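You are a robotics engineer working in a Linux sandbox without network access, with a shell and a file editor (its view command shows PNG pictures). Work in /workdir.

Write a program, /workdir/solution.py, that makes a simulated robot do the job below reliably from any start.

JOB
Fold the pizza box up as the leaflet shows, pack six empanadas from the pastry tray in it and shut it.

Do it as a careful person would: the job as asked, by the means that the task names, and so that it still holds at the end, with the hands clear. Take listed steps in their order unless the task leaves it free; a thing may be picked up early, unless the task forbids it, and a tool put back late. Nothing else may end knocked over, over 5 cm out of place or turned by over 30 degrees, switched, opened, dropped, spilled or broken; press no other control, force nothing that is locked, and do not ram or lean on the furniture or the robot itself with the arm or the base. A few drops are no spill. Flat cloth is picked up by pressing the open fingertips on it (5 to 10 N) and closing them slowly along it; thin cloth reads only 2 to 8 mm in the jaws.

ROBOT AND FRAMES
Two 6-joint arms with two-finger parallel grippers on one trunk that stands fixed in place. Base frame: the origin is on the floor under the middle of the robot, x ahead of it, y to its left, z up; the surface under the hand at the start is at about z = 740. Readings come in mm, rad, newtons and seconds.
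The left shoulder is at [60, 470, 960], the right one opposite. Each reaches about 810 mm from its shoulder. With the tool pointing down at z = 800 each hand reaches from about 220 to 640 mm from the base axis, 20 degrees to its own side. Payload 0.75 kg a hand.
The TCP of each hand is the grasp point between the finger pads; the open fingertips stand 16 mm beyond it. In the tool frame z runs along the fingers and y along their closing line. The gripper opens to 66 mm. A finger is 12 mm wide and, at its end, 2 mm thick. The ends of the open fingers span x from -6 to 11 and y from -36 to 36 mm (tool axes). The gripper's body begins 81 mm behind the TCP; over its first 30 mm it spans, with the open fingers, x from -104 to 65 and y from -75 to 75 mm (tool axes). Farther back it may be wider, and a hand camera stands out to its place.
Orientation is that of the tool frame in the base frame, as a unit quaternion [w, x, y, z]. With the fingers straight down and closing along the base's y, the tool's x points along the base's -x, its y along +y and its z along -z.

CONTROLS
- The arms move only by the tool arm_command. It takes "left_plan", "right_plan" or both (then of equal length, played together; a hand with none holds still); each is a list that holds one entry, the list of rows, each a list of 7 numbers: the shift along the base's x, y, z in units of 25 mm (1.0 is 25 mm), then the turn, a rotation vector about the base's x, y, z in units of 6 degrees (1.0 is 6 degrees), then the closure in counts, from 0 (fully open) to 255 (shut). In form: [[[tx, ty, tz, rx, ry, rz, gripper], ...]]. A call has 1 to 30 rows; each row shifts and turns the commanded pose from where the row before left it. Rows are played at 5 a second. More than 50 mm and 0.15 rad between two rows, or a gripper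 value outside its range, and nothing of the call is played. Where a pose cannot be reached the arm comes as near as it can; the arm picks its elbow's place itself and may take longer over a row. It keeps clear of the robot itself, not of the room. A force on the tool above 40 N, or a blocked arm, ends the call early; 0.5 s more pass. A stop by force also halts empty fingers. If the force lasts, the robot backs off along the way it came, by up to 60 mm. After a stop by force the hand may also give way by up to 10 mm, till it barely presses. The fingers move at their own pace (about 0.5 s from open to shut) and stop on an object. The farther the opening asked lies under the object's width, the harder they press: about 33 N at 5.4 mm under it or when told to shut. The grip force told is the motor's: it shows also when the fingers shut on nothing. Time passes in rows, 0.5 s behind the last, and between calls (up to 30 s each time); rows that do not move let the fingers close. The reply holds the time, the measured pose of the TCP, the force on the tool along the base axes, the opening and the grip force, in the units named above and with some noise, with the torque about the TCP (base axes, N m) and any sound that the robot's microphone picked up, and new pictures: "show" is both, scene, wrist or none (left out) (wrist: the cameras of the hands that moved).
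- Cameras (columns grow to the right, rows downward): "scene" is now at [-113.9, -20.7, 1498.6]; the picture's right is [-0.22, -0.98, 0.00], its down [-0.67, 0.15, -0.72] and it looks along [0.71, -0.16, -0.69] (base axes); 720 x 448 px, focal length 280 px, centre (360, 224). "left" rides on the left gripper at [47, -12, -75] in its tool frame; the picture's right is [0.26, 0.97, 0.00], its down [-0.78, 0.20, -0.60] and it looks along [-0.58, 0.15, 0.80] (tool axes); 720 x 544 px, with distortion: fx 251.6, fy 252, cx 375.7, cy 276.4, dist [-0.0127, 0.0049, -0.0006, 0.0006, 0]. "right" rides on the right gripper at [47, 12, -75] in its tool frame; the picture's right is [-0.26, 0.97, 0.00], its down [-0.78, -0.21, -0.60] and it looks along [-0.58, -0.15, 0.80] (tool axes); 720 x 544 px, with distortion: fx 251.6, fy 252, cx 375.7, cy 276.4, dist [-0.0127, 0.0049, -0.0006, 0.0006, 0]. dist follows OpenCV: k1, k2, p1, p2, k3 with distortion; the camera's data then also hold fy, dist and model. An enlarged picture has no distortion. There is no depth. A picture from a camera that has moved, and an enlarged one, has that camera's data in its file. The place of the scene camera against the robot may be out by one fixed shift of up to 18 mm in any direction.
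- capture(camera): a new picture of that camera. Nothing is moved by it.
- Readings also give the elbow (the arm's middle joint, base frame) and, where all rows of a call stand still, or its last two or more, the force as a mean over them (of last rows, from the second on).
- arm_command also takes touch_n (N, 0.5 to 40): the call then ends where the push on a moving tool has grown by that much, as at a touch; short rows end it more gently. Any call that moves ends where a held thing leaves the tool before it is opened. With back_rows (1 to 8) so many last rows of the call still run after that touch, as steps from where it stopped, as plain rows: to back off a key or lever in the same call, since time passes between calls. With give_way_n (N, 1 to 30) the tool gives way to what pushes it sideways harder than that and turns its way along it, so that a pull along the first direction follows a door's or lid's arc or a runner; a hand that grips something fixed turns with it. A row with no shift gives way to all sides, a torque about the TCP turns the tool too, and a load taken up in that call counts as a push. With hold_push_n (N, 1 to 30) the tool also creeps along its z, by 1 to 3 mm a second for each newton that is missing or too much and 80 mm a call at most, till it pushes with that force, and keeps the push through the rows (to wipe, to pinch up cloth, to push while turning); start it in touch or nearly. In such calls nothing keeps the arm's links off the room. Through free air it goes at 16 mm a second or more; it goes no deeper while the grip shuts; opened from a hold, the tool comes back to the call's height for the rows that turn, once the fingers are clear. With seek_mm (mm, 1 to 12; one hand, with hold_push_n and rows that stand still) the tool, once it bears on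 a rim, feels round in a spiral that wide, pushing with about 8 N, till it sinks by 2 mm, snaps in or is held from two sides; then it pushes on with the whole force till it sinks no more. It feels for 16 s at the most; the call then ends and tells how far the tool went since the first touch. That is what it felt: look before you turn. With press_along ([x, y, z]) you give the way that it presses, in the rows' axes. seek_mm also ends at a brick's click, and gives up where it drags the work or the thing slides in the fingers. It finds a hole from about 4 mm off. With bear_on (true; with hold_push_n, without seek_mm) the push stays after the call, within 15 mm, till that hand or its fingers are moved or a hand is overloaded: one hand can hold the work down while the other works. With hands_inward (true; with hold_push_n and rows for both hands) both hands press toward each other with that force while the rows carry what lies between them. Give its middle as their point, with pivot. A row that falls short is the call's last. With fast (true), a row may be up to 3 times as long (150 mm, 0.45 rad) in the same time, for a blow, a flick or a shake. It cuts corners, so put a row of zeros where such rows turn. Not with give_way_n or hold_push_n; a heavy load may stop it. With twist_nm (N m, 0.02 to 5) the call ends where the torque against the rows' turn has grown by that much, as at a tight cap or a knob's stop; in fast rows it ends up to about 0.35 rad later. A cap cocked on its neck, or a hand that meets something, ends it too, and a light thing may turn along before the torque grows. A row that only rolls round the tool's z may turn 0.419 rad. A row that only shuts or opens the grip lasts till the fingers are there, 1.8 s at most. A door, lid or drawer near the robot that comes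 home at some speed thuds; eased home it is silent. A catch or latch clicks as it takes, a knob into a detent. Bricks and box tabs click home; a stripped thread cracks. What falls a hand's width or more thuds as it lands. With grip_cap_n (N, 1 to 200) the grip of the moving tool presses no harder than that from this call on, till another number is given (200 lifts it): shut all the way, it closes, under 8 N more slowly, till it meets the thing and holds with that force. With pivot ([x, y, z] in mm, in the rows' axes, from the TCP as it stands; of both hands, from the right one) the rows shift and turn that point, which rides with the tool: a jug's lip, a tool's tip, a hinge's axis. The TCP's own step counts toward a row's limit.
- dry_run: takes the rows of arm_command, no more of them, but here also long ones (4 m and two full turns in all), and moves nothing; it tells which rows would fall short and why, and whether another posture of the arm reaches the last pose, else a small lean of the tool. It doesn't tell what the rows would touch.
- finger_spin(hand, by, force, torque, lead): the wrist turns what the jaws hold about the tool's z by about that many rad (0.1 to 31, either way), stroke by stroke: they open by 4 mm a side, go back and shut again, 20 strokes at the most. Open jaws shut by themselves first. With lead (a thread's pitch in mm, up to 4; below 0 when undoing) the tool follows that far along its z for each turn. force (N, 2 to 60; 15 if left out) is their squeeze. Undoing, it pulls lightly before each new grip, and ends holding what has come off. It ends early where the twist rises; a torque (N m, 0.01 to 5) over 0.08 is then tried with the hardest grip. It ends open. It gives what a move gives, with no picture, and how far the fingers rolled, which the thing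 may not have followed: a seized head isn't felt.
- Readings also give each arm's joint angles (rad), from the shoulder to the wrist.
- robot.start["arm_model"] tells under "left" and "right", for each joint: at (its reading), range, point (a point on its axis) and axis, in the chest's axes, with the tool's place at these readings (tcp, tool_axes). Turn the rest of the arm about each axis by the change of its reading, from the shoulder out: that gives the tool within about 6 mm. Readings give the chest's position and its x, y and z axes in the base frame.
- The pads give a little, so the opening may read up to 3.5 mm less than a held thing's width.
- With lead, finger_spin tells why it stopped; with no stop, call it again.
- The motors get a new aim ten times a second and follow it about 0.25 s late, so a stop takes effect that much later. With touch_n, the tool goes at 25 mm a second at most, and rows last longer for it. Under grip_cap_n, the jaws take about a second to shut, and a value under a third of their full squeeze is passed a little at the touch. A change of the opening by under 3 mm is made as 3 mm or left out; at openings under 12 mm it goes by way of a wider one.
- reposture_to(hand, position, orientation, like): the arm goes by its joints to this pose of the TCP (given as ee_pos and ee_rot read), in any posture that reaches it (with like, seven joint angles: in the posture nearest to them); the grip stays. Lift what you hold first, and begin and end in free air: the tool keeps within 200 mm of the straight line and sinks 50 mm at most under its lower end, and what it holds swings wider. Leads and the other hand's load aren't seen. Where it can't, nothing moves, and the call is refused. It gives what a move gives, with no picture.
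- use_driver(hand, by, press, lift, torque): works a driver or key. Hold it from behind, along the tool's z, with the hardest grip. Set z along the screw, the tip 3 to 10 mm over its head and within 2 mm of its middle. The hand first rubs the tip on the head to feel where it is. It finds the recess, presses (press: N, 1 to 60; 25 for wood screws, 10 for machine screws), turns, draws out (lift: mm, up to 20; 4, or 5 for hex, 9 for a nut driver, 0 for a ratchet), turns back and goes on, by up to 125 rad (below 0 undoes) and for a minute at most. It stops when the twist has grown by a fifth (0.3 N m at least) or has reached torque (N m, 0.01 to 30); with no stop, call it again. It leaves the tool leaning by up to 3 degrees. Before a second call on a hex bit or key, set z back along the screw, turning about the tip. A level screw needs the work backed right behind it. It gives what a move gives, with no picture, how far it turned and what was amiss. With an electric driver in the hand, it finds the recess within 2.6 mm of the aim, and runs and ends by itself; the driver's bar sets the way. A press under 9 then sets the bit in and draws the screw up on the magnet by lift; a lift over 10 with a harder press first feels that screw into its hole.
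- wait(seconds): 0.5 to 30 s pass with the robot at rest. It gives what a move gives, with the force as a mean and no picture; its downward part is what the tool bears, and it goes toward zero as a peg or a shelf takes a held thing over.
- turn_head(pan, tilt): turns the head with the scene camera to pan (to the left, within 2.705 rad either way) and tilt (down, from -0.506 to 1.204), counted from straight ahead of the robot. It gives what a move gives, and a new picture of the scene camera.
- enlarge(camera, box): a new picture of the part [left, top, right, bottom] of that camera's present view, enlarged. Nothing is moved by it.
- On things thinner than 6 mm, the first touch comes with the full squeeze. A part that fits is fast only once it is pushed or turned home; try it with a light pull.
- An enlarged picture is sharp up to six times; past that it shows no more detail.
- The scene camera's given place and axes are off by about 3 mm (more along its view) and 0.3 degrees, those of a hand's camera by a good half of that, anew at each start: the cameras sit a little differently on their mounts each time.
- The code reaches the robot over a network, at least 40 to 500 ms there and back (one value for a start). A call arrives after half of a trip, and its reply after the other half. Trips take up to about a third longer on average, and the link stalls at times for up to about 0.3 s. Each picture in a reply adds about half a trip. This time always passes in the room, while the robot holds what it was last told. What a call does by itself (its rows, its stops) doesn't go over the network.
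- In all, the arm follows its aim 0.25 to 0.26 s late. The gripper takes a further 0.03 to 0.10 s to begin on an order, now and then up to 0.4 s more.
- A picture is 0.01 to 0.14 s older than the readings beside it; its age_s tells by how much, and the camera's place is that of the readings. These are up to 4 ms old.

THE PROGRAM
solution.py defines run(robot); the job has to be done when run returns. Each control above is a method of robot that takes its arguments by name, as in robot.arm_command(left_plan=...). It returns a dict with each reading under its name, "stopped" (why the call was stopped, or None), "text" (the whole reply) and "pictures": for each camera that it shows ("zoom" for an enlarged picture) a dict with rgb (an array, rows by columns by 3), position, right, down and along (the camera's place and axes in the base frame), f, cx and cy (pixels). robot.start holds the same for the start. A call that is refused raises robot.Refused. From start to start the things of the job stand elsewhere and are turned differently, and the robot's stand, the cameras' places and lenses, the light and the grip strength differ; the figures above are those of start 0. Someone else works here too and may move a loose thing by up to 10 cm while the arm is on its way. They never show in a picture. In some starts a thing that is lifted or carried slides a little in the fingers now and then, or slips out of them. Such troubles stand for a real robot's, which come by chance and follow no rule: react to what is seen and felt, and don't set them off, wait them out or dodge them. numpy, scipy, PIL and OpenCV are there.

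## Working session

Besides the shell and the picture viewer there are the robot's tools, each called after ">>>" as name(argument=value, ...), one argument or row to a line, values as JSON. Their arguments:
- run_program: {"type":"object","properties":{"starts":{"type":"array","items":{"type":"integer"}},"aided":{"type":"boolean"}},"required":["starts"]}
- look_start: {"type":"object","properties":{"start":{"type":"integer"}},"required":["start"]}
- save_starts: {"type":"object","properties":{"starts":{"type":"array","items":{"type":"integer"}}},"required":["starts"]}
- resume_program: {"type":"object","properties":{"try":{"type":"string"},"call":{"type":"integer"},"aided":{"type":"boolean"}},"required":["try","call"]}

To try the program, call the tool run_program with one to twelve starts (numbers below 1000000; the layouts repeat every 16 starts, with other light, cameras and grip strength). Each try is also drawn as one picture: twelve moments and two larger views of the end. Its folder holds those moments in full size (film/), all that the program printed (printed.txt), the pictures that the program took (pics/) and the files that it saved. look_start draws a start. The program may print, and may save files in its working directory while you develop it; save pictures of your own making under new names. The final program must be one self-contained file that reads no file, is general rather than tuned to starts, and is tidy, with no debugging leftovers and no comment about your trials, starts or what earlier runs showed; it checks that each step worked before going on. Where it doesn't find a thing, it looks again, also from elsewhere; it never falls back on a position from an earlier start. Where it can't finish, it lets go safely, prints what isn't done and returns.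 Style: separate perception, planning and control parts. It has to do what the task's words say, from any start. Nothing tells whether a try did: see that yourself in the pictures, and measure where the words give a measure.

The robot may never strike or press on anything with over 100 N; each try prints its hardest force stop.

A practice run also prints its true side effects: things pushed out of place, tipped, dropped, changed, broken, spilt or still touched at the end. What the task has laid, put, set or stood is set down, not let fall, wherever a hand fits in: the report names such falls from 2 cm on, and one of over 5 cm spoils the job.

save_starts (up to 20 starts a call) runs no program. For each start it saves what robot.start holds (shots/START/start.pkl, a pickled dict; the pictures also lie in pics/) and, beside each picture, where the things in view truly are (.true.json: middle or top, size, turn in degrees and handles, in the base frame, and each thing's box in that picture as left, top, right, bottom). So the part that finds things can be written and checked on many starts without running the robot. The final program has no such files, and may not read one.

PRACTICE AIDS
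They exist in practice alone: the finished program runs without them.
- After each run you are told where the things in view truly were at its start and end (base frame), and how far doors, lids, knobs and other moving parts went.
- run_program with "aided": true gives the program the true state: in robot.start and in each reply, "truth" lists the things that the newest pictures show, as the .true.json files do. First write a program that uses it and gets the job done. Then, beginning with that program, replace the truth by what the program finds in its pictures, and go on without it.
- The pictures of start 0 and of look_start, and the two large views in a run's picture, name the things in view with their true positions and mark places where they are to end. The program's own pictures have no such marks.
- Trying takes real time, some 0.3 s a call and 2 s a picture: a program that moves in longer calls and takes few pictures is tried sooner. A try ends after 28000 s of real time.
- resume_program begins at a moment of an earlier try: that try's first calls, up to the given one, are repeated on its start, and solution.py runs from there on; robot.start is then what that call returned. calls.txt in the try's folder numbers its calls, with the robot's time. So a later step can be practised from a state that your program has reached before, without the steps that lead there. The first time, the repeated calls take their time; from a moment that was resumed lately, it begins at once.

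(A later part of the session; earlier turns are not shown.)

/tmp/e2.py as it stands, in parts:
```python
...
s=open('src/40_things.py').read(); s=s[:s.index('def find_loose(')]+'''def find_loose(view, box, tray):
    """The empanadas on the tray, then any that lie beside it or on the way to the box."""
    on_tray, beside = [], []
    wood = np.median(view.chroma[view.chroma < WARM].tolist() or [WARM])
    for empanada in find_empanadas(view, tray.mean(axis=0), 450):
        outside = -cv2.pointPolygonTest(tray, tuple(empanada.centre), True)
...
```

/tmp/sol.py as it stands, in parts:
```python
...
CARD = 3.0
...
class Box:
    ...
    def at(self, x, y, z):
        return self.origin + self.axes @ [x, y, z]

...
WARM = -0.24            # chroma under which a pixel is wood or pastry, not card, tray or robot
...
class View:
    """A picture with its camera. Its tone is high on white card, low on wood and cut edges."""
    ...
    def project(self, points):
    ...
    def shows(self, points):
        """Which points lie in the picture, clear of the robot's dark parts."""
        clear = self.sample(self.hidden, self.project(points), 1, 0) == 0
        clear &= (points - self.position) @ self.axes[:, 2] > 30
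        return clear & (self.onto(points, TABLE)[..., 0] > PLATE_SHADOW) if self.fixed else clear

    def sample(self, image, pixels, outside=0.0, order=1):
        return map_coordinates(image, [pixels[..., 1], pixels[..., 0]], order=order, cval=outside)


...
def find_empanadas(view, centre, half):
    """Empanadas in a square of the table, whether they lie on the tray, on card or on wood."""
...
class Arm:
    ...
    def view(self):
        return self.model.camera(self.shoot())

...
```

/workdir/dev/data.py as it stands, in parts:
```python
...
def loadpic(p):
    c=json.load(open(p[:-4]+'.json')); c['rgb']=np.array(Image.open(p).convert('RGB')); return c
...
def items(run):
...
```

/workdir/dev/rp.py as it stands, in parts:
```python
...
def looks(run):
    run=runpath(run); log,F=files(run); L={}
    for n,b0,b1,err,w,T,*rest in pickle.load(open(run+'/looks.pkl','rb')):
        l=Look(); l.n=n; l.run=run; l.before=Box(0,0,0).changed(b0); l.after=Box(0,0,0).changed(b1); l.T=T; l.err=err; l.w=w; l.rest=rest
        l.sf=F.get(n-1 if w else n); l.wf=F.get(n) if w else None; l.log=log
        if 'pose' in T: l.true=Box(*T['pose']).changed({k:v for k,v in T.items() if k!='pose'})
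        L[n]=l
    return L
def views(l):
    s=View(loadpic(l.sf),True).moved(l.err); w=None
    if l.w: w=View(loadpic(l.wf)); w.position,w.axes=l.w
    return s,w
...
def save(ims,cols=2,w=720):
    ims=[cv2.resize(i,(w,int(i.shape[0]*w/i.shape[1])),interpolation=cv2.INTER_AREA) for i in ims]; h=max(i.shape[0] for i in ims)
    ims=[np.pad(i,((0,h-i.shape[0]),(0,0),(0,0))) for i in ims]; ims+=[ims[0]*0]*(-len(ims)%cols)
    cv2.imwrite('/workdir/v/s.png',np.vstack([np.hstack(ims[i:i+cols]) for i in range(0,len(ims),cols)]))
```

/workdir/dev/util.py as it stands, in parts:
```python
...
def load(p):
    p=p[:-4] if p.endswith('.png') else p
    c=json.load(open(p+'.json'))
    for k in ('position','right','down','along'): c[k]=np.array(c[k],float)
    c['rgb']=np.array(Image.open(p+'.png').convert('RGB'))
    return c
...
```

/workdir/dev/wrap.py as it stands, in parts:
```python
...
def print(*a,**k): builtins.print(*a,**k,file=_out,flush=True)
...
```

```bash
cd /workdir && cat src/50_arm.py; cat src/20_box.py
```

```text
# =============================================================================
# Arm control
# =============================================================================

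SIDES = {"left": -1, "right": 1}
OPEN, TIP = 66.0, 16.0
LINKS = np.array([[0, 0, 0], [0, 0, 0], [59.55, 0, 300], [0, 0, 300], [0, 0, 0], [0, 0, 199.7]])
ROLLS = (True, False, False, True, False, True)
LOWEST = np.array([-3.01, -1.77, 0.08, -3.01, 0.0, -3.01])
HIGHEST = np.array([3.01, 1.18, 3.06, 3.01, 2.15, 3.01])
FRICTION = np.radians([0.17, 0.3, 0.42, 0.16, 0.2, 0.2])     # by which the joints trail
LOADED_FRICTION = np.radians([0, 0.75, 0, 0, 0, 0])
SAG = np.radians([0, 1.15, 0.35, 0.35, 0.25, 0])
STIFFNESS = np.array([180.0, 205, 230, 70, 120, 30])          # N m / rad

Pose = namedtuple("Pose", "point axes gap wrench", defaults=(np.zeros(6),))
Shot = namedtuple("Shot", "view joints place axes")     # with the camera's place on the hand


def tip_pose(tip, axes, gap, force=(0, 0, 0), finger=0, asked=None):
    """The pose that has a fingertip (finger +1 or -1; 0: between them) push at a point."""
    lever = axes @ [0, finger * gap / 2, TIP]
    return Pose(tip - lever, axes, gap if asked is None else asked,
                np.r_[force, np.cross(lever, force) / 1000])


def shifted(pose, shift, gap=None):
    return Pose(pose.point + shift, pose.axes, pose.gap if gap is None else gap)


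def shoulder(hand):
    return np.array([60.0, -470.0 * SIDES[hand], 960.0])


def forward(hand, joints):
    """TCP, tool axes, Jacobian and the share of the arm's weight that each joint bears."""
    point, axes, places, spins = shoulder(hand), np.eye(3), [], []
    for angle, link, roll in zip(np.degrees(joints), LINKS, ROLLS):
        point = point + axes @ link
        places.append(point)
        spins.append(SIDES[hand] * axes[:, 2] if roll else axes[:, 1])
        axes = axes @ (rz(SIDES[hand] * angle) if roll else ry(angle))
    places, spins = np.array(places), np.array(spins)
    weight = np.zeros(6)
    for centre, count, mass in (((places[1] + places[2]) / 2, 2, 0.8),
                                ((places[2] + places[3]) / 2, 3, 0.6),
                                (places[3], 3, 0.4), (places[3] + 100 * axes[:, 2], 6, 0.8)):
        lever = centre - places[:count]
        weight[:count] += mass * (spins[:count, 1] * lever[:, 0] - spins[:count, 0] * lever[:, 1])
    jacobian = np.vstack([np.cross(spins, point - places).T, spins.T])
    return point, axes, jacobian, weight / [1, 700, 450, 60, 60, 30]


def inverse(hand, point, axes):
    """The joint angles that bring the TCP to a pose with elbow up and wrist bent down, or None."""
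    wrist = point - LINKS[5, 2] * axes[:, 2] - shoulder(hand)
    upper, lower, offset = norm(LINKS[2]), LINKS[3, 2], np.arctan2(LINKS[2, 0], LINKS[2, 2])
    cosine = (wrist @ wrist - upper ** 2 - lower ** 2) / (2 * upper * lower)
    if abs(cosine) > 1:
        return None
    bend, heading = np.arccos(cosine), np.arctan2(wrist[1], wrist[0])
    pitch = (np.arctan2(norm(wrist[:2]), wrist[2])
             - np.arctan2(lower * np.sin(bend), upper + lower * np.cos(bend)))
    rest = (rz(np.degrees(heading)) @ ry(np.degrees(pitch + bend))).T @ axes
    side = SIDES[hand]
    joints = np.array([side * heading, pitch - offset, bend + offset,
                       side * np.arctan2(rest[1, 2], rest[0, 2]),
                       np.arccos(np.clip(rest[2, 2], -1, 1)),
                       side * np.arctan2(rest[2, 1], -rest[2, 0])])
    return joints if (joints > LOWEST).all() and (joints < HIGHEST).all() else None


class Calibration:
    """What a hand's readings are out by, as learnt from the places that its camera saw from."""

    SPREAD = np.r_[np.radians([1, 1, 1, 3, 3, 3]),              # zero points of the joints
                   np.radians([0.1, 0.3, 1, 0.3, 0.3, 0.1]),    # their give under the arm's weight
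                   12, 12, 4,                                   # place of the shoulder
                   1.5, 1.5, 2.5]                               # place of the camera on the hand

    def __init__(self, hand):
        self.hand, self.samples = hand, []
        self.values, self.nearby = np.zeros(len(self.SPREAD)), np.zeros(3)

    @property
    def base(self):
        return self.values[12:15]

    @property
    def mount(self):
        return self.values[15:]

    def offsets(self, weight):
        return self.values[:6] + self.values[6:12] * weight

    def true(self, joints):
        point, axes, _, _ = forward(self.hand, joints + self.offsets(forward(self.hand, joints)[3]))
        return point + self.base + self.nearby, axes

    def solve(self, pose):
        """The readings at which the hand truly has a pose, or None."""
        joints = inverse(self.hand, pose.point - self.base - self.nearby, pose.axes)
        return None if joints is None else joints - self.offsets(forward(self.hand, joints)[3])

    def camera(self, shot):
        """A hand's picture, with its camera where it truly was as far as is known."""
        point, axes = self.true(shot.joints)
        view = copy.copy(shot.view)
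        view.position, view.axes = point + axes @ (self.mount + shot.place), axes @ shot.axes
        return view

    def learn(self, sightings):
        """Takes in pairs of a hand's picture and the view that it turned out to be."""
        for shot, seen in sightings:
            axes = seen.axes @ shot.axes.T
            self.samples.append((shot.joints, forward(self.hand, shot.joints)[3],
                                 seen.position - axes @ shot.place, axes))
        scale, miss = np.array([1, 1, 1, 200, 200, 200]) / 0.7, np.zeros(6)
        for width in (60, 25, 10, 6, 4):
            normal, right = np.diag(self.SPREAD ** -2), -self.values / self.SPREAD ** 2
            for joints, weight, point, axes in self.samples[:7] + self.samples[7:][-25:]:
                tcp, tool, jacobian, _ = forward(self.hand, joints + self.offsets(weight))
                miss = np.r_[point - tcp - self.base - tool @ self.mount, rotvec(axes @ tool.T)]
                slope = scale[:, None] * np.c_[jacobian, jacobian * weight, np.eye(6, 3),
                                               np.eye(6, 3) @ tool]
                trust = 1 / (1 + (norm(scale * miss) / width) ** 2)
                normal += trust * slope.T @ slope
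                right += trust * slope.T @ (scale * miss)
            self.values = self.values + np.linalg.solve(normal, right)
        self.nearby = 0.7 * np.clip(miss[:3], -3, 3) * (len(sightings) == 1)

    def shift(self, shift):
        self.values[12:15] += shift
        self.samples = [(q, weight, point + shift, axes) for q, weight, point, axes in self.samples]


class Link:
    """The robot, with its arms, its newest readings and the number of clicks that it has heard."""

    def __init__(self, robot):
        self.robot, self.readings, self.clicks = robot, robot.start, 0
        self.arms = [Arm(self, hand) for hand in SIDES]

    def call(self, name, **arguments):
        reply = getattr(self.robot, name)(**arguments)
        if "right_ee_pos" in reply:
            self.readings = reply
        self.clicks += sum(line.count("click") for line in reply["text"].splitlines()
                           if "heard" in line)
        return reply

    def wait(self, seconds):
        self.call("wait", seconds=seconds)


class Arm:
    """Moves a soft arm to true poses, allowing for its sag, its friction and the push asked for."""

    def __init__(self, link, hand):
        self.link, self.hand, self.model = link, hand, Calibration(hand)
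        self.heading = np.zeros(6)
        self.restart(OPEN)
        self.command = forward(hand, self.joints - SAG * forward(hand, self.joints)[3])[:2]

    def restart(self, gap):
        """Takes up from the measured pose, as the robot does after a stop."""
        self.command, self.joints = self.read_pose(), self.read_joints()
        self.goal = Pose(*self.model.true(self.joints), gap)
        self.bias, self.load = (np.zeros(3), np.eye(3)), np.zeros(6)

    def recover(self):
        """Takes up its push again, as a stop of either hand ends that of both."""
        self.command = self.read_pose()
        if self.goal.wrench.any():
            self.play([(self.joints, self.goal)], 1, {})

    def read(self, name):
        return np.array(self.link.readings[f"{self.hand}_{name}"], float)

    def read_pose(self):
        return self.read("ee_pos"), Rotation.from_quat(np.roll(self.read("ee_rot"), -1)).as_matrix()

    def read_joints(self):
        joints = np.delete(self.read("joint angles"), 2)
        point, _, jacobian, _ = forward(self.hand, joints)
        slope = jacobian[:3]
        return joints + np.linalg.solve(slope.T @ slope + 1e4 * np.eye(6),
                                        slope.T @ (self.read("ee_pos") - point))

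    @property
    def gap(self):
        return float(self.read("finger_gap"))

    @property
    def pose(self):
        return Pose(*self.model.true(self.read_joints()), self.gap)

    def fingertip(self, finger=0):
        point, axes, gap, _ = self.pose
        return point + axes @ [0, finger * gap / 2, TIP]

    def shoot(self):
        view = View(self.link.call("capture", camera=self.hand)["pictures"][self.hand])
        point, axes = self.read_pose()
        return Shot(view, self.read_joints(), (view.position - point) @ axes, axes.T @ view.axes)

    def view(self):
        return self.model.camera(self.shoot())

    def learn(self, sightings):
        self.model.learn(sightings)
        self.goal = Pose(*self.model.true(self.joints), *self.goal[2:])

    def solve(self, pose):
        joints = self.model.solve(pose)
        if joints is None:
            raise Blocked(f"the {self.hand} hand cannot reach {pose.point.round()}")
        return joints

    def rows(self, joints, gap, wrench):
        """Rows that take the command on to where the joints come to rest at these readings."""
        _, _, jacobian, weight = forward(self.hand, joints)
        load = jacobian.T @ (wrench / [1000, 1000, 1000, 1, 1, 1]) / STIFFNESS
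        change = joints + load - self.joints - self.load
        self.heading = np.clip(self.heading + change / np.radians(0.08), -1, 1)
        self.joints, self.load = joints, load
        lag = FRICTION + LOADED_FRICTION * abs(weight - load * STIFFNESS / 7.3)
        point, axes, _, _ = forward(self.hand, joints + lag * self.heading - SAG * weight + load)
        point, axes = point - self.bias[0], axes @ self.bias[1].T
        shift, turn = point - self.command[0], np.degrees(rotvec(axes @ self.command[1].T))
        self.command = point, axes
        count = int(max(norm(shift) / 48, norm(turn) / 8.4)) + 1
        closure = np.clip(255 * (1 - gap / OPEN), 0, 255)
        return [np.r_[shift / 25 / count, turn / 6 / count, closure].round(5).tolist()] * count

    def play(self, steps, hold, options):
        """Plays (joints, pose) steps. Gives how many were made and why it stopped, if it did."""
        rows, made = [], []
        for i, (joints, pose) in enumerate(steps):
            rows += self.rows(joints, pose.gap, pose.wrench)
            made += [i] * (len(rows) - len(made))
            self.goal = pose
        rows += [[0.0] * 6 + rows[-1][6:]] * hold
        made += [len(steps) - 1] * hold
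        for first in range(0, len(rows), 30):
            reply = self.link.call("arm_command", **options,
                                   **{f"{self.hand}_plan": [rows[first:first + 30]]})
            stop = reply["stopped"] or "".join(re.findall("out of reach.*", reply["text"]))
            if stop:
                row = re.search(r"row (\d+)", stop)
                index = made[min(first + int(row[1]) - 1 if row else first, len(made) - 1)]
                self.restart(steps[index][1].gap)
                for arm in self.link.arms if reply["stopped"] else ():
                    arm.recover()
                return index, stop
        return len(steps), None

    def line(self, poses, step, turn):
        """Steps along straight lines through the poses."""
        steps, start = [], self.goal
        for pose in poses:
            shift, spin = pose.point - start.point, rotvec(pose.axes @ start.axes.T)
            wrench = pose.wrench - start.wrench
            count = max(1, norm(shift) / step, np.degrees(norm(spin)) / turn, norm(wrench[:3]) / 8)
            for t in np.linspace(0, 1, int(np.ceil(count)) + 1)[1:]:
                between = Pose(start.point + t * shift, rotation(t * spin) @ start.axes,
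                               start.gap + t * (pose.gap - start.gap), start.wrench + t * wrench)
                steps.append((self.solve(between), between))
            start = pose
        return steps

    def attempt(self, *poses, step=25, turn=6, hold=1, **options):
        """Goes through the poses until anything stops the hand. Tells whether it came through."""
        return self.play(self.line(poses, step, turn), hold, options)[1] is None

    def follow(self, steps, hold, options):
        """Plays steps, going on where a thing has left the grip or a pose is just out of reach."""
        for _ in range(5):
            made, stop = self.play(steps, hold, options)
            if stop is None:
                return
            if "out of reach" in stop and norm(steps[made][1].point - self.goal.point) < 12:
                made += 1
            elif "held thing" not in stop:
                break
            steps = steps[made:]
            if not steps:
                return
        raise Blocked(f"the {self.hand} hand was stopped")

    def push(self, *poses, step=25, turn=6, hold=1, **options):
        """Goes through the poses in touch with the work, whether or not it stays in the grip."""
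        self.follow(self.line(poses, step, turn), hold, options)

    def move(self, *poses, **options):
        """Goes through the poses in free air, and notes what the arm then is off by."""
        self.push(*poses, **options)
        self.note_bias()

    def lower(self, pose, top, bottom):
        """Feels down in small steps, between two heights over a pose, till the hand is held up.
        Leaves it resting there without a push, and gives that height."""
        self.move(shifted(pose, (top + 8) * UP))
        self.move(shifted(pose, top * UP))
        lift = height = top
        while lift > bottom:
            step, before = min(lift - bottom, 6 if lift > 10 else 3), height
            lift -= step
            self.push(shifted(pose, lift * UP))
            height = self.pose.point[2] - pose.point[2]
            if height > lift + 2 and before - height < 0.4 * step:
                self.nudge((height - lift + 1) * UP)
                break
            self.note_bias(1 - UP)
        return height

    def note_bias(self, share=1):
        point, axes, _, _ = forward(self.hand, self.read_joints())
        wanted_point, wanted_axes, _, _ = forward(self.hand, self.joints)
        self.nudge(share * (wanted_point - point), wanted_axes.T @ axes)

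    def nudge(self, shift, turn=np.eye(3)):
        self.bias = (self.bias[0] - shift, turn @ self.bias[1])

    def travel(self, pose, hold=1):
        """Goes to a pose by the joints, through free air, and no lower than the way's ends."""
        start, end = self.joints, self.solve(pose)
        floor = min(self.goal.point[2], pose.point[2])
        count = int(max(abs(end - start) @ [18, 18, 14, 3, 5, 0], abs(end - start).sum() * 5,
                        abs(end - start).max() * 8)) + 1
        steps = []
        for t in np.linspace(0, 1, count + 1)[1:]:
            joints = start + t * (end - start)
            slope = forward(self.hand, joints)[2][:3, :3]
            lack = max(0, floor - self.model.true(joints)[0][2])
            joints[:3] += np.linalg.solve(slope.T @ slope + 900 * np.eye(3), slope[2] * lack)
            steps.append((joints, Pose(*self.model.true(joints), pose.gap)))
        self.follow(steps, hold, {})
        self.note_bias()

    def rise(self, height, gap=None):
        """Goes straight up till the TCP is at least this high over the table."""
        lift = max(0, TABLE + height - self.goal.point[2])
        self.move(shifted(self.goal, lift * UP, gap), grip_cap_n=200)


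# =============================================================================
# Box model
#
# Box frame: origin under the middle of the base, +Y toward the front wall,
# +X toward the far side. Panels are given as they lie in the flat blank.
# =============================================================================

CARD = 3.0
SIDE_X, EAR_Y, WALL_Y, WING_X = 126.5, 108.2, 111.6, 122.0
WALL, TOP, INNER, LID, SIDE, WING, FLAP = 49.3, 6.6, 47.0, 213.1, 49.5, 40.3, 41.2
TOP_Y = WALL_Y + WALL
INNER_Y = TOP_Y + TOP
FLAP_Y = -(WALL_Y + WALL + LID)


class Panel:
    """A stiff piece of card, hinged to its parent, with points along its outline."""

    def __init__(self, parent, hinge, out, outline, creases, holes=()):
        self.parent = parent
        self.hinge = np.array([*hinge, CARD / 2])
        self.out = np.array([*out, 0.0])
        self.axis = np.cross(self.out, UP)
        self.outline = np.array(outline, float)
        self.length = float(((self.outline - hinge) @ out).max())
        points, normals, cut = [], [], []
        for k, ring in enumerate(np.array(ring, float) for ring in (outline, *holes)):
            sense = np.sign(cv2.contourArea(ring.astype(np.float32), True)) * (-1 if k else 1)
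            for i, (a, b) in enumerate(zip(ring, np.roll(ring, -1, axis=0))):
                size = norm(b - a)
                for t in np.linspace(2.5, size - 2.5, int(size / 6) + 1) if size > 9 else []:
                    points.append(a + t * (b - a) / size)
                    normals.append(sense * np.array([b[1] - a[1], a[0] - b[0]]) / size)
                    cut.append(k > 0 or i not in creases)
        self.points, self.normals = np.reshape(points, (-1, 2)), np.reshape(normals, (-1, 2))
        self.cut = np.array(cut, bool)
        hull = cv2.convexHull(self.outline.astype(np.float32))[:, 0].astype(float)
        sides = np.roll(hull, -1, axis=0) - hull
        self.bounds = np.c_[sides[:, 1], -sides[:, 0]] / norm(sides, axis=1)[:, None]
        self.limits = np.sum(self.bounds * hull, axis=1)


def make_panels():
    def mirrored(half):
        return half + [(-x, y) for x, y in reversed(half)]

    slots = [[(s * 52, 102.7), (s * 88, 102.7), (s * 88, 106.5), (s * 52, 106.5)] for s in (1, -1)]
    panels = {"base": Panel(None, (0, 0), (1, 0),
                            mirrored([(SIDE_X, -WALL_Y), (SIDE_X, WALL_Y)]), range(4), slots)}
    for name, s in (("far", 1), ("near", -1)):
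        panels[name + " side"] = Panel(
            "base", (s * SIDE_X, 0), (s, 0),
            [(s * SIDE_X, -EAR_Y), (s * 176, -EAR_Y), (s * 176, EAR_Y), (s * SIDE_X, EAR_Y)],
            (0, 2, 3))
        for end, e, tip, shoulder in (("front", 1, 167.9, 147.7), ("back", -1, 163.2, 144.4)):
            outline = [(130.5, EAR_Y), (130.5, tip), (164.2, tip), (174.1, shoulder), (174.1, EAR_Y)]
            panels[f"{name} {end} ear"] = Panel(name + " side", (s * SIDE_X, e * EAR_Y), (0, e),
                                                [(s * x, e * y) for x, y in outline], (4,))
    panels["front wall"] = Panel("base", (0, WALL_Y), (0, 1),
                                 mirrored([(128.7, WALL_Y), (128.7, TOP_Y)]), (1, 3))
    panels["wall top"] = Panel("front wall", (0, TOP_Y), (0, 1),
                               mirrored([(124.4, TOP_Y), (124.4, INNER_Y)]), (1, 3))
    panels["inner wall"] = Panel(
        "wall top", (0, INNER_Y), (0, 1),
        mirrored([(124.4, INNER_Y), (121.7, 214.3), (88, 214.3), (86, 217.4), (57, 217.4),
                  (55, 214.5)]), (11,))
    panels["back wall"] = Panel("base", (0, -WALL_Y), (0, -1),
                                mirrored([(127.6, -WALL_Y), (127.6, -TOP_Y)]), (1, 3))
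    panels["lid"] = Panel("back wall", (0, -TOP_Y), (0, -1),
                          mirrored([(WING_X, -TOP_Y), (WING_X, FLAP_Y)]), range(4))
    for name, s in (("far", 1), ("near", -1)):
        outline = [(WING_X, -166.4), (132, -173), (147, -185.5), (162.3, -210), (162.3, -353),
                   (WING_X, -367.9)]
        panels[name + " wing"] = Panel("lid", (s * WING_X, 0), (s, 0),
                                       [(s * x, y) for x, y in outline], (5,))
    panels["flap"] = Panel("lid", (0, FLAP_Y), (0, -1),
                           mirrored([(116.5, FLAP_Y), (105, FLAP_Y - FLAP)]), (3,))
    return panels


PANELS = make_panels()


class Box:
    """Where the box stands (x, y, yaw) and how far each of its creases is folded."""

    def __init__(self, x, y, yaw):
        self.state = {"x": x, "y": y, "yaw": yaw, **dict.fromkeys(PANELS, 0.0)}

    def __getitem__(self, name):
        return self.state[name]

    def changed(self, values):
        box = copy.copy(self)
        box.state = {**self.state, **values}
        return box

    @property
    def origin(self):
        return np.array([self["x"], self["y"], TABLE])

    @property
    def axes(self):
        return rz(self["yaw"])

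    def at(self, x, y, z):
        return self.origin + self.axes @ [x, y, z]

    def local(self, point):
        return (point - self.origin) @ self.axes

    def frames(self):
        """For each panel, the turn and shift that take it from the flat blank to its place."""
        frames = {None: (self.axes, self.origin)}
        for name, panel in PANELS.items():
            turn, shift = frames[panel.parent]
            fold = rotation(panel.axis * np.radians(self[name]))
            frames[name] = (turn @ fold, shift + turn @ (panel.hinge - fold @ panel.hinge))
        return [frames[name] for name in PANELS]

    def frame(self, panel):
        return self.frames()[list(PANELS).index(panel)]

    def encloses(self, panel):
        """Whether a panel is hidden in the folded front wall or under the shut lid."""
        if "front ear" in panel:
            return self["inner wall"] > 70
        return self["back wall"] + self["lid"] > 174 and panel.endswith(("ear", "wing", "flap"))

    def outlines(self):
        return [np.c_[panel.outline, np.full(len(panel.outline), CARD / 2)] @ turn.T + shift
                for panel, (turn, shift) in zip(PANELS.values(), self.frames())]
```

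```bash
cd /workdir && cat dev/rp.py && ls shots | tr '\n' ' ' && ls runs | tail -40 | tr '\n' ' ' && ls runs/100_start48/pics | tr '\n' ' '; df -h . | tail -1
```

```text
# offline replay of looks
from data import *
import types, time
G=src(); globals().update({k:v for k,v in G.items() if not k.startswith('__')})
_m=types.ModuleType('sol'); _m.__dict__.update(G); sys.modules['sol']=_m
np.set_printoptions(precision=1,suppress=True,linewidth=200)
class Look: pass
def runpath(r): return r if r.startswith('/') else '/workdir/runs/'+r
def files(run):
    """call number -> picture file"""
    log=pickle.load(open(run+'/log.pkl','rb')); F={}
    for f in sorted(glob.glob(run+'/pics/*.json'),key=lambda f:int(f.split('/')[-1].split('_')[0])):
        if 'true' in f or f.split('/')[-1].startswith('000_'): continue
        F.setdefault(f.split('_')[-1][:-5],[]).append(f[:-5]+'.png')
    want={}
    for j,(n,k,r,P) in enumerate(log):
        for cam in P: want.setdefault(cam,[]).append(j+1)
    out={}
    for cam,js in want.items():
        fs=F.get(cam,[]); fs=fs[len(fs)-len(js):] if len(fs)>len(js) else fs
        out.update(zip(js,fs))
    return log,out
def looks(run):
    run=runpath(run); log,F=files(run); L={}
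    for n,b0,b1,err,w,T,*rest in pickle.load(open(run+'/looks.pkl','rb')):
        l=Look(); l.n=n; l.run=run; l.before=Box(0,0,0).changed(b0); l.after=Box(0,0,0).changed(b1); l.T=T; l.err=err; l.w=w; l.rest=rest
        l.sf=F.get(n-1 if w else n); l.wf=F.get(n) if w else None; l.log=log
        if 'pose' in T: l.true=Box(*T['pose']).changed({k:v for k,v in T.items() if k!='pose'})
        L[n]=l
    return L
def views(l):
    s=View(loadpic(l.sf),True).moved(l.err); w=None
    if l.w: w=View(loadpic(l.wf)); w.position,w.axes=l.w
    return s,w
def draw(box,v,f,reach=1.5,gain=1):
    im=np.ascontiguousarray(np.clip(loadpic(f)['rgb'][...,::-1]*float(gain),0,255).astype(np.uint8)); e=Edges(box,v); s=e.support(reach)
    for p,k in zip(e.pixels,s): cv2.circle(im,tuple(int(round(a*4)) for a in p),5,(0,200,0) if k>.5 else (0,0,255),-1,shift=2)
    return im
def save(ims,cols=2,w=720):
    ims=[cv2.resize(i,(w,int(i.shape[0]*w/i.shape[1])),interpolation=cv2.INTER_AREA) for i in ims]; h=max(i.shape[0] for i in ims)
    ims=[np.pad(i,((0,h-i.shape[0]),(0,0),(0,0))) for i in ims]; ims+=[ims[0]*0]*(-len(ims)%cols)
    cv2.imwrite('/workdir/v/s.png',np.vstack([np.hstack(ims[i:i+cols]) for i in range(0,len(ims),cols)]))
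0 1 10 11 12 13 14 15 2 3 4 5 6 7 8 9 083_start27 084_start27 085_start17 086_start17 087_start17 088_start17 089_start17 090_start17 091_start17 092_start17 093_start17 094_start34 094_start35 094_start36 094_start38 094_start40 094_start41 094_start42 094_start43 094_start44 094_start45 094_start46 094_start47 095_start41 096_start41 097_start41 098_start41 099_start41 100_start48 100_start49 100_start50 100_start51 100_start52 100_start53 100_start54 100_start57 100_start59 100_start60 100_start61 100_start63 000_left.json 000_left.png 000_right.json 000_right.png 000_scene.json 000_scene.png 010_scene.json 010_scene.png 011_zoom.json 011_zoom.png 012_zoom.json 012_zoom.png 015_right.json 015_right.png 016_zoom.json 016_zoom.png 018_right.json 018_right.png 019_zoom.json 019_zoom.png 022_right.json 022_right.png 023_zoom.json 023_zoom.png 027_right.json 027_right.png 028_zoom.json 028_zoom.png 031_right.json 031_right.png 032_zoom.json 032_zoom.png 036_right.json 036_right.png 037_zoom.json 037_zoom.png 040_right.json 040_right.png 041_zoom.json 041_zoom.png 048_zoom.json 048_zoom.png 049_zoom.json 049_zoom.png 050_zoom.json 050_zoom.png 051_zoom.json 051_zoom.png 052_zoom.json 052_zoom.png 053_scene.json 053_scene.png /dev/vda        252G  9.1G   73G  12% /
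```

>>> save_starts(
  starts=[1000,1001,1002,1003,1004,1005,1006,1007,1008,1009,1010,1011,1012,1013,1014,1015,1016,1017,1018,48],
)

```text
shots/1000: start.pkl, pics/000_scene.true.json, pics/000_right.true.json, pics/000_left.true.json
shots/1001: start.pkl, pics/000_scene.true.json, pics/000_right.true.json, pics/000_left.true.json
shots/1002: start.pkl, pics/000_scene.true.json, pics/000_right.true.json, pics/000_left.true.json
shots/1003: start.pkl, pics/000_scene.true.json, pics/000_right.true.json, pics/000_left.true.json
shots/1004: start.pkl, pics/000_scene.true.json, pics/000_right.true.json, pics/000_left.true.json
shots/1005: start.pkl, pics/000_scene.true.json, pics/000_right.true.json, pics/000_left.true.json
shots/1006: start.pkl, pics/000_scene.true.json, pics/000_right.true.json, pics/000_left.true.json
shots/1007: start.pkl, pics/000_scene.true.json, pics/000_right.true.json, pics/000_left.true.json
shots/1008: start.pkl, pics/000_scene.true.json, pics/000_right.true.json, pics/000_left.true.json
shots/1009: start.pkl, pics/000_scene.true.json, pics/000_right.true.json, pics/000_left.true.json
shots/1010: start.pkl, pics/000_scene.true.json, pics/000_right.true.json, pics/000_left.true.json
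shots/1011: start.pkl, pics/000_scene.true.json, pics/000_right.true.json, pics/000_left.true.json
shots/1012: start.pkl, pics/000_scene.true.json, pics/000_right.true.json, pics/000_left.true.json
shots/1013: start.pkl, pics/000_scene.true.json, pics/000_right.true.json, pics/000_left.true.json
shots/1014: start.pkl, pics/000_scene.true.json, pics/000_right.true.json, pics/000_left.true.json
shots/1015: start.pkl, pics/000_scene.true.json, pics/000_right.true.json, pics/000_left.true.json
shots/1016: start.pkl, pics/000_scene.true.json, pics/000_right.true.json, pics/000_left.true.json
shots/1017: start.pkl, pics/000_scene.true.json, pics/000_right.true.json, pics/000_left.true.json
shots/1018: start.pkl, pics/000_scene.true.json, pics/000_right.true.json, pics/000_left.true.json
shots/48: start.pkl, pics/000_scene.true.json, pics/000_right.true.json, pics/000_left.true.json
```

```bash
cd /workdir/dev && cat > wb1.py <<'EOF'
from rp import *
def white(v):
    return np.median(v.chroma[(v.bright > 0.8) & (v.chroma > WARM)].tolist() or [9])
for d in sorted(glob.glob('/workdir/shots/*'),key=lambda s:int(s.split('/')[-1])):
    S=pickle.load(open(d+'/start.pkl','rb')); out=[]
    for cam in ('scene','right','left'):
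        v=View(S['pictures'][cam],cam=='scene')
        c=v.chroma[v.bright>0.8]
        out.append('%s w%.2f p%s'%(cam[0],white(v),np.round(np.percentile(c,[10,50,90,98]),2).tolist()))
    print(d.split('/')[-1],' | '.join(out))
EOF
python3 wb1.py
cat > wb2.py <<'EOF'
from rp import *
f='/workdir/runs/100_start48/pics/051_zoom.png'
v=View(loadpic(f),True)
def cm(a,lo,hi): return cv2.applyColorMap(np.clip((a-lo)/(hi-lo)*255,0,255).astype(np.uint8),cv2.COLORMAP_JET)
dark=((v.bright<0.55)&(v.chroma>WARM)).astype(np.uint8)*255
save([cv2.imread(f),cm(v.chroma,-1,0.3),cm(v.bright,0,1.2),cv2.cvtColor(dark,cv2.COLOR_GRAY2BGR)],2,600)
print(find_empanadas(v,(480,100),450))
EOF
python3 wb2.py
```

```text
0 s w-0.07 p[-0.62, -0.18, -0.04, -0.02] | r w-0.06 p[-0.52, -0.18, -0.05, -0.04] | l w-0.09 p[-0.61, -0.43, -0.08, -0.07]
1 s w-0.04 p[-0.61, -0.25, -0.02, 0.04] | r w0.04 p[-0.49, 0.03, 0.11, 0.12] | l w0.01 p[-0.53, -0.28, 0.03, 0.08]
2 s w0.01 p[-0.44, -0.29, 0.01, 0.02] | r w0.03 p[-0.28, 0.03, 0.04, 0.04] | l w-0.03 p[-0.51, -0.37, -0.03, -0.02]
3 s w-0.01 p[-0.49, -0.07, 0.07, 0.15] | r w0.06 p[-0.11, 0.06, 0.07, 0.08] | l w0.07 p[-0.33, -0.17, 0.1, 0.11]
4 s w-0.06 p[-0.6, -0.29, -0.02, 0.0] | r w-0.11 p[-0.5, -0.11, -0.09, -0.08] | l w0.00 p[-0.46, -0.27, 0.02, 0.04]
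5 s w-0.07 p[-0.64, -0.36, -0.06, -0.0] | r w-0.01 p[-0.41, -0.01, 0.01, 0.01] | l w-0.09 p[-0.57, -0.4, -0.08, -0.07]
6 s w-0.01 p[-0.54, -0.1, 0.04, 0.06] | r w-0.04 p[-0.32, -0.05, -0.02, -0.0] | l w-0.00 p[-0.49, -0.04, 0.02, 0.03]
7 s w-0.01 p[-0.54, -0.13, 0.02, 0.03] | r w-0.00 p[-0.37, -0.01, 0.01, 0.01] | l w-0.08 p[-0.53, -0.34, -0.06, 0.03]
8 s w-0.12 p[-0.64, -0.23, -0.07, -0.04] | r w-0.07 p[-0.42, -0.07, -0.06, -0.05] | l w-0.02 p[-0.57, -0.41, -0.02, 0.0]
9 s w-0.05 p[-0.51, -0.08, 0.05, 0.09] | r w0.03 p[-0.3, 0.02, 0.04, 0.05] | l w0.02 p[-0.51, -0.32, 0.03, 0.04]
10 s w-0.04 p[-0.52, -0.13, 0.04, 0.09] | r w0.16 p[0.13, 0.16, 0.17, 0.18] | l w0.06 p[-0.41, -0.24, 0.07, 0.08]
11 s w0.05 p[-0.45, -0.01, 0.13, 0.14] | r w0.11 p[-0.0, 0.11, 0.13, 0.13] | l w-0.19 p[-0.42, -0.23, -0.14, -0.01]
12 s w0.01 p[-0.57, -0.26, 0.04, 0.06] | r w-0.01 p[-0.48, -0.02, 0.01, 0.02] | l w0.00 p[-0.52, -0.34, 0.01, 0.03]
13 s w-0.08 p[-0.61, -0.26, -0.07, 0.38] | r w-0.01 p[-0.32, -0.02, 0.0, 0.02] | l w-0.12 p[-0.64, -0.36, -0.12, -0.06]
14 s w-0.07 p[-0.62, -0.14, -0.06, -0.05] | r w-0.06 p[-0.41, -0.06, -0.05, -0.04] | l w0.05 p[-0.47, -0.05, 0.06, 0.07]
15 s w-0.01 p[-0.52, -0.25, 0.01, 0.03] | r w-0.03 p[-0.38, -0.03, 0.01, 0.02] | l w-0.05 p[-0.54, -0.26, -0.04, -0.01]
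48 s w-0.20 p[-0.75, -0.24, -0.16, -0.07] | r w-0.13 p[-0.56, -0.14, -0.11, -0.1] | l w-0.12 p[-0.73, -0.36, -0.08, -0.04]
1000 s w-0.10 p[-0.6, -0.14, -0.09, -0.07] | r w-0.05 p[-0.42, -0.05, -0.03, -0.02] | l w-0.11 p[-0.6, -0.37, -0.1, -0.08]
1001 s w0.09 p[-0.33, 0.08, 0.11, 0.11] | r w-0.06 p[-0.41, -0.07, -0.04, -0.03] | l w-0.02 p[-0.54, -0.31, -0.01, 0.01]
1002 s w-0.03 p[-0.59, -0.27, -0.02, 0.0] | r w0.02 p[-0.26, 0.01, 0.03, 0.06] | l w-0.00 p[-0.51, -0.26, 0.01, 0.05]
1003 s w0.04 p[-0.37, 0.0, 0.1, 0.16] | r w0.06 p[-0.32, 0.05, 0.07, 0.07] | l w0.02 p[-0.61, -0.44, 0.02, 0.03]
1004 s w0.04 p[-0.41, -0.18, 0.05, 0.09] | r w0.02 p[-0.34, 0.01, 0.03, 0.04] | l w0.01 p[-0.53, -0.3, 0.02, 0.03]
1005 s w-0.06 p[-0.65, -0.2, -0.02, -0.01] | r w-0.13 p[-0.52, -0.14, -0.1, -0.08] | l w-0.15 p[-0.66, -0.44, -0.14, -0.1]
1006 s w0.02 p[-0.37, -0.07, 0.03, 0.08] | r w0.07 p[-0.25, 0.07, 0.08, 0.09] | l w0.11 p[-0.21, 0.1, 0.13, 0.13]
1007 s w-0.08 p[-0.52, -0.1, -0.06, -0.04] | r w-0.07 p[-0.41, -0.08, -0.03, -0.01] | l w-0.10 p[-0.63, -0.45, -0.09, -0.04]
1008 s w0.01 p[-0.54, -0.25, 0.02, 0.03] | r w-0.11 p[-0.43, -0.12, -0.1, -0.09] | l w-0.01 p[-0.51, -0.21, 0.0, 0.01]
1009 s w-0.21 p[-0.77, -0.34, -0.18, -0.11] | r w-0.12 p[-0.48, -0.13, -0.11, -0.1] | l w-0.15 p[-0.62, -0.48, -0.14, -0.08]
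1010 s w-0.01 p[-0.31, -0.19, 0.14, 0.18] | r w0.09 p[-0.32, 0.09, 0.1, 0.11] | l w0.05 p[-0.47, -0.31, 0.05, 0.06]
1011 s w0.16 p[-0.26, 0.06, 0.2, 0.21] | r w0.01 p[-0.42, 0.01, 0.03, 0.04] | l w0.03 p[-0.45, -0.26, 0.04, 0.05]
1012 s w-0.06 p[-0.67, -0.36, -0.05, -0.01] | r w-0.05 p[-0.48, -0.07, -0.04, -0.03] | l w-0.04 p[-0.54, -0.38, -0.03, -0.02]
1013 s w-0.08 p[-0.61, -0.2, -0.05, 0.0] | r w-0.12 p[-0.39, -0.12, -0.11, -0.09] | l w-0.12 p[-0.59, -0.36, -0.11, -0.07]
1014 s w-0.05 p[-0.51, -0.07, 0.05, 0.06] | r w0.06 p[-0.28, 0.06, 0.07, 0.08] | l w0.05 p[-0.4, -0.04, 0.06, 0.06]
1015 s w-0.11 p[-0.63, -0.27, -0.06, -0.04] | r w-0.03 p[-0.45, -0.03, -0.02, -0.01] | l w-0.14 p[-0.67, -0.47, -0.13, -0.12]
1016 s w0.02 p[-0.55, -0.28, 0.03, 0.08] | r w-0.00 p[-0.42, -0.01, 0.01, 0.02] | l w-0.04 p[-0.51, -0.32, -0.03, -0.03]
1017 s w-0.12 p[-0.71, -0.27, -0.1, -0.01] | r w-0.13 p[-0.48, -0.13, -0.11, -0.1] | l w-0.05 p[-0.6, -0.39, -0.05, -0.04]
1018 s w-0.02 p[-0.52, -0.27, -0.0, 0.0] | r w0.09 p[-0.3, 0.09, 0.13, 0.14] | l w0.01 p[-0.47, -0.32, 0.01, 0.04]
[Empanada(centre=array([387.8, 417.9]), yaw=44.00525688758424, floor=744.0), Empanada(centre=array([381.4, 239.5]), yaw=-86.90346128163651, floor=744.0), Empanada(centre=array([462.2, 232.7]), yaw=82.86285528418107, floor=744.0), Empanada(centre=array([546.1, 228.1]), yaw=86.1559923306091, floor=744.0), Empanada(centre=array([372.4, 123.4]), yaw=86.5599521527723, floor=744.0), Empanada(centre=array([456. , 117.3]), yaw=-89.94556837677558, floor=744.0), Empanada(centre=array([538.3, 112.4]), yaw=81.92574097708479, floor=744.0)]
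```

View /workdir/v/s.png

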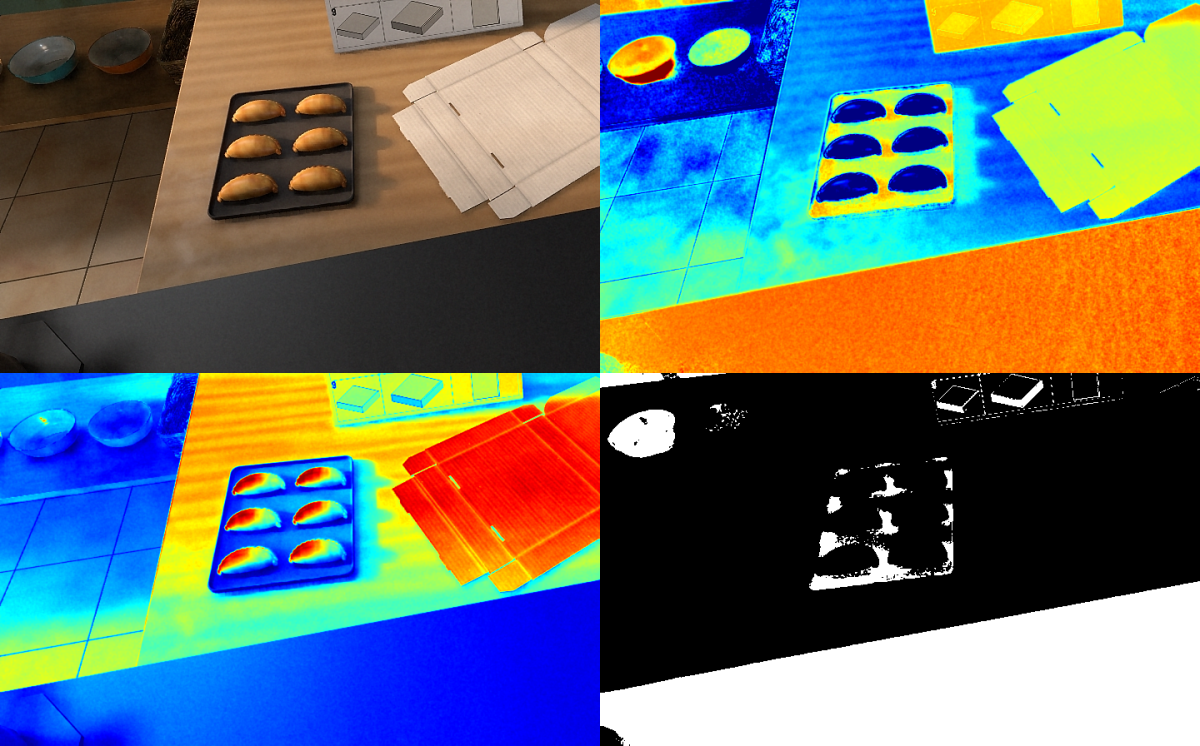

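```bash
cd /workdir/dev && cat > wb3.py <<'EOF'
from rp import *
def card_chroma(box, view):
    spots = np.array([box.at(x, y, CARD) for x in range(-90, 91, 10) for y in range(-80, 81, 10)])
    s=view.shows(spots)
    return np.median(view.sample(view.chroma, view.project(spots[s]))) if s.sum()>30 else np.nan
np.set_printoptions(precision=2)
for r in sys.argv[1:]:
    L=looks(r); ks=sorted(L); S=[];W={}
    for n in ks[:3]+ks[8:70:8]:
        l=L[n]
        if not l.sf: continue
        s,w=views(l); S.append(card_chroma(l.after,s))
        if w: W.setdefault(l.wf.split('_')[-1][0],[]).append(card_chroma(l.after,w))
    print(r,np.array(S),{k:np.array(v) for k,v in W.items()})
EOF
python3 wb3.py 100_start48 100_start49 100_start50 100_start51 100_start52 100_start59 094_start42 094_start43
```

```text
100_start48 [-0.26 -0.26 -0.26] {}
100_start49 [-0.09 -0.09 -0.09 -0.09 -0.1  -0.1  -0.09 -0.09 -0.09 -0.1  -0.09] {'r': array([ 0.01,  0.01, -0.  ,  0.01], dtype=float32)}
100_start50 [-0.12 -0.12 -0.12 -0.12 -0.13 -0.13 -0.11 -0.11 -0.12 -0.13 -0.08] {'r': array([-0.14, -0.15,   nan, -0.17])}
100_start51 [-0.02 -0.02 -0.02 -0.02 -0.02 -0.02 -0.02 -0.03 -0.02 -0.02 -0.02] {'r': array([0.02,  nan, 0.03])}
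100_start52 [0.02 0.02 0.02 0.02 0.02 0.02 0.02 0.02 0.02 0.02 0.02] {'r': array([0.01, 0.01, 0.01, 0.01], dtype=float32)}
100_start59 [ 0.    0.    0.    0.    0.01  0.01  0.01  0.    0.01  0.   -0.  ] {'r': array([0.07, 0.08], dtype=float32)}
094_start42 [-0.03 -0.03 -0.03 -0.03 -0.03 -0.03 -0.03 -0.03 -0.03 -0.03 -0.02] {'r': array([-0.06, -0.07], dtype=float32)}
094_start43 [-0.04 -0.04 -0.04 -0.04 -0.05 -0.05 -0.04 -0.04 -0.05 -0.05 -0.04] {'r': array([0.08, 0.07, 0.07, 0.06, 0.07], dtype=float32)}
```

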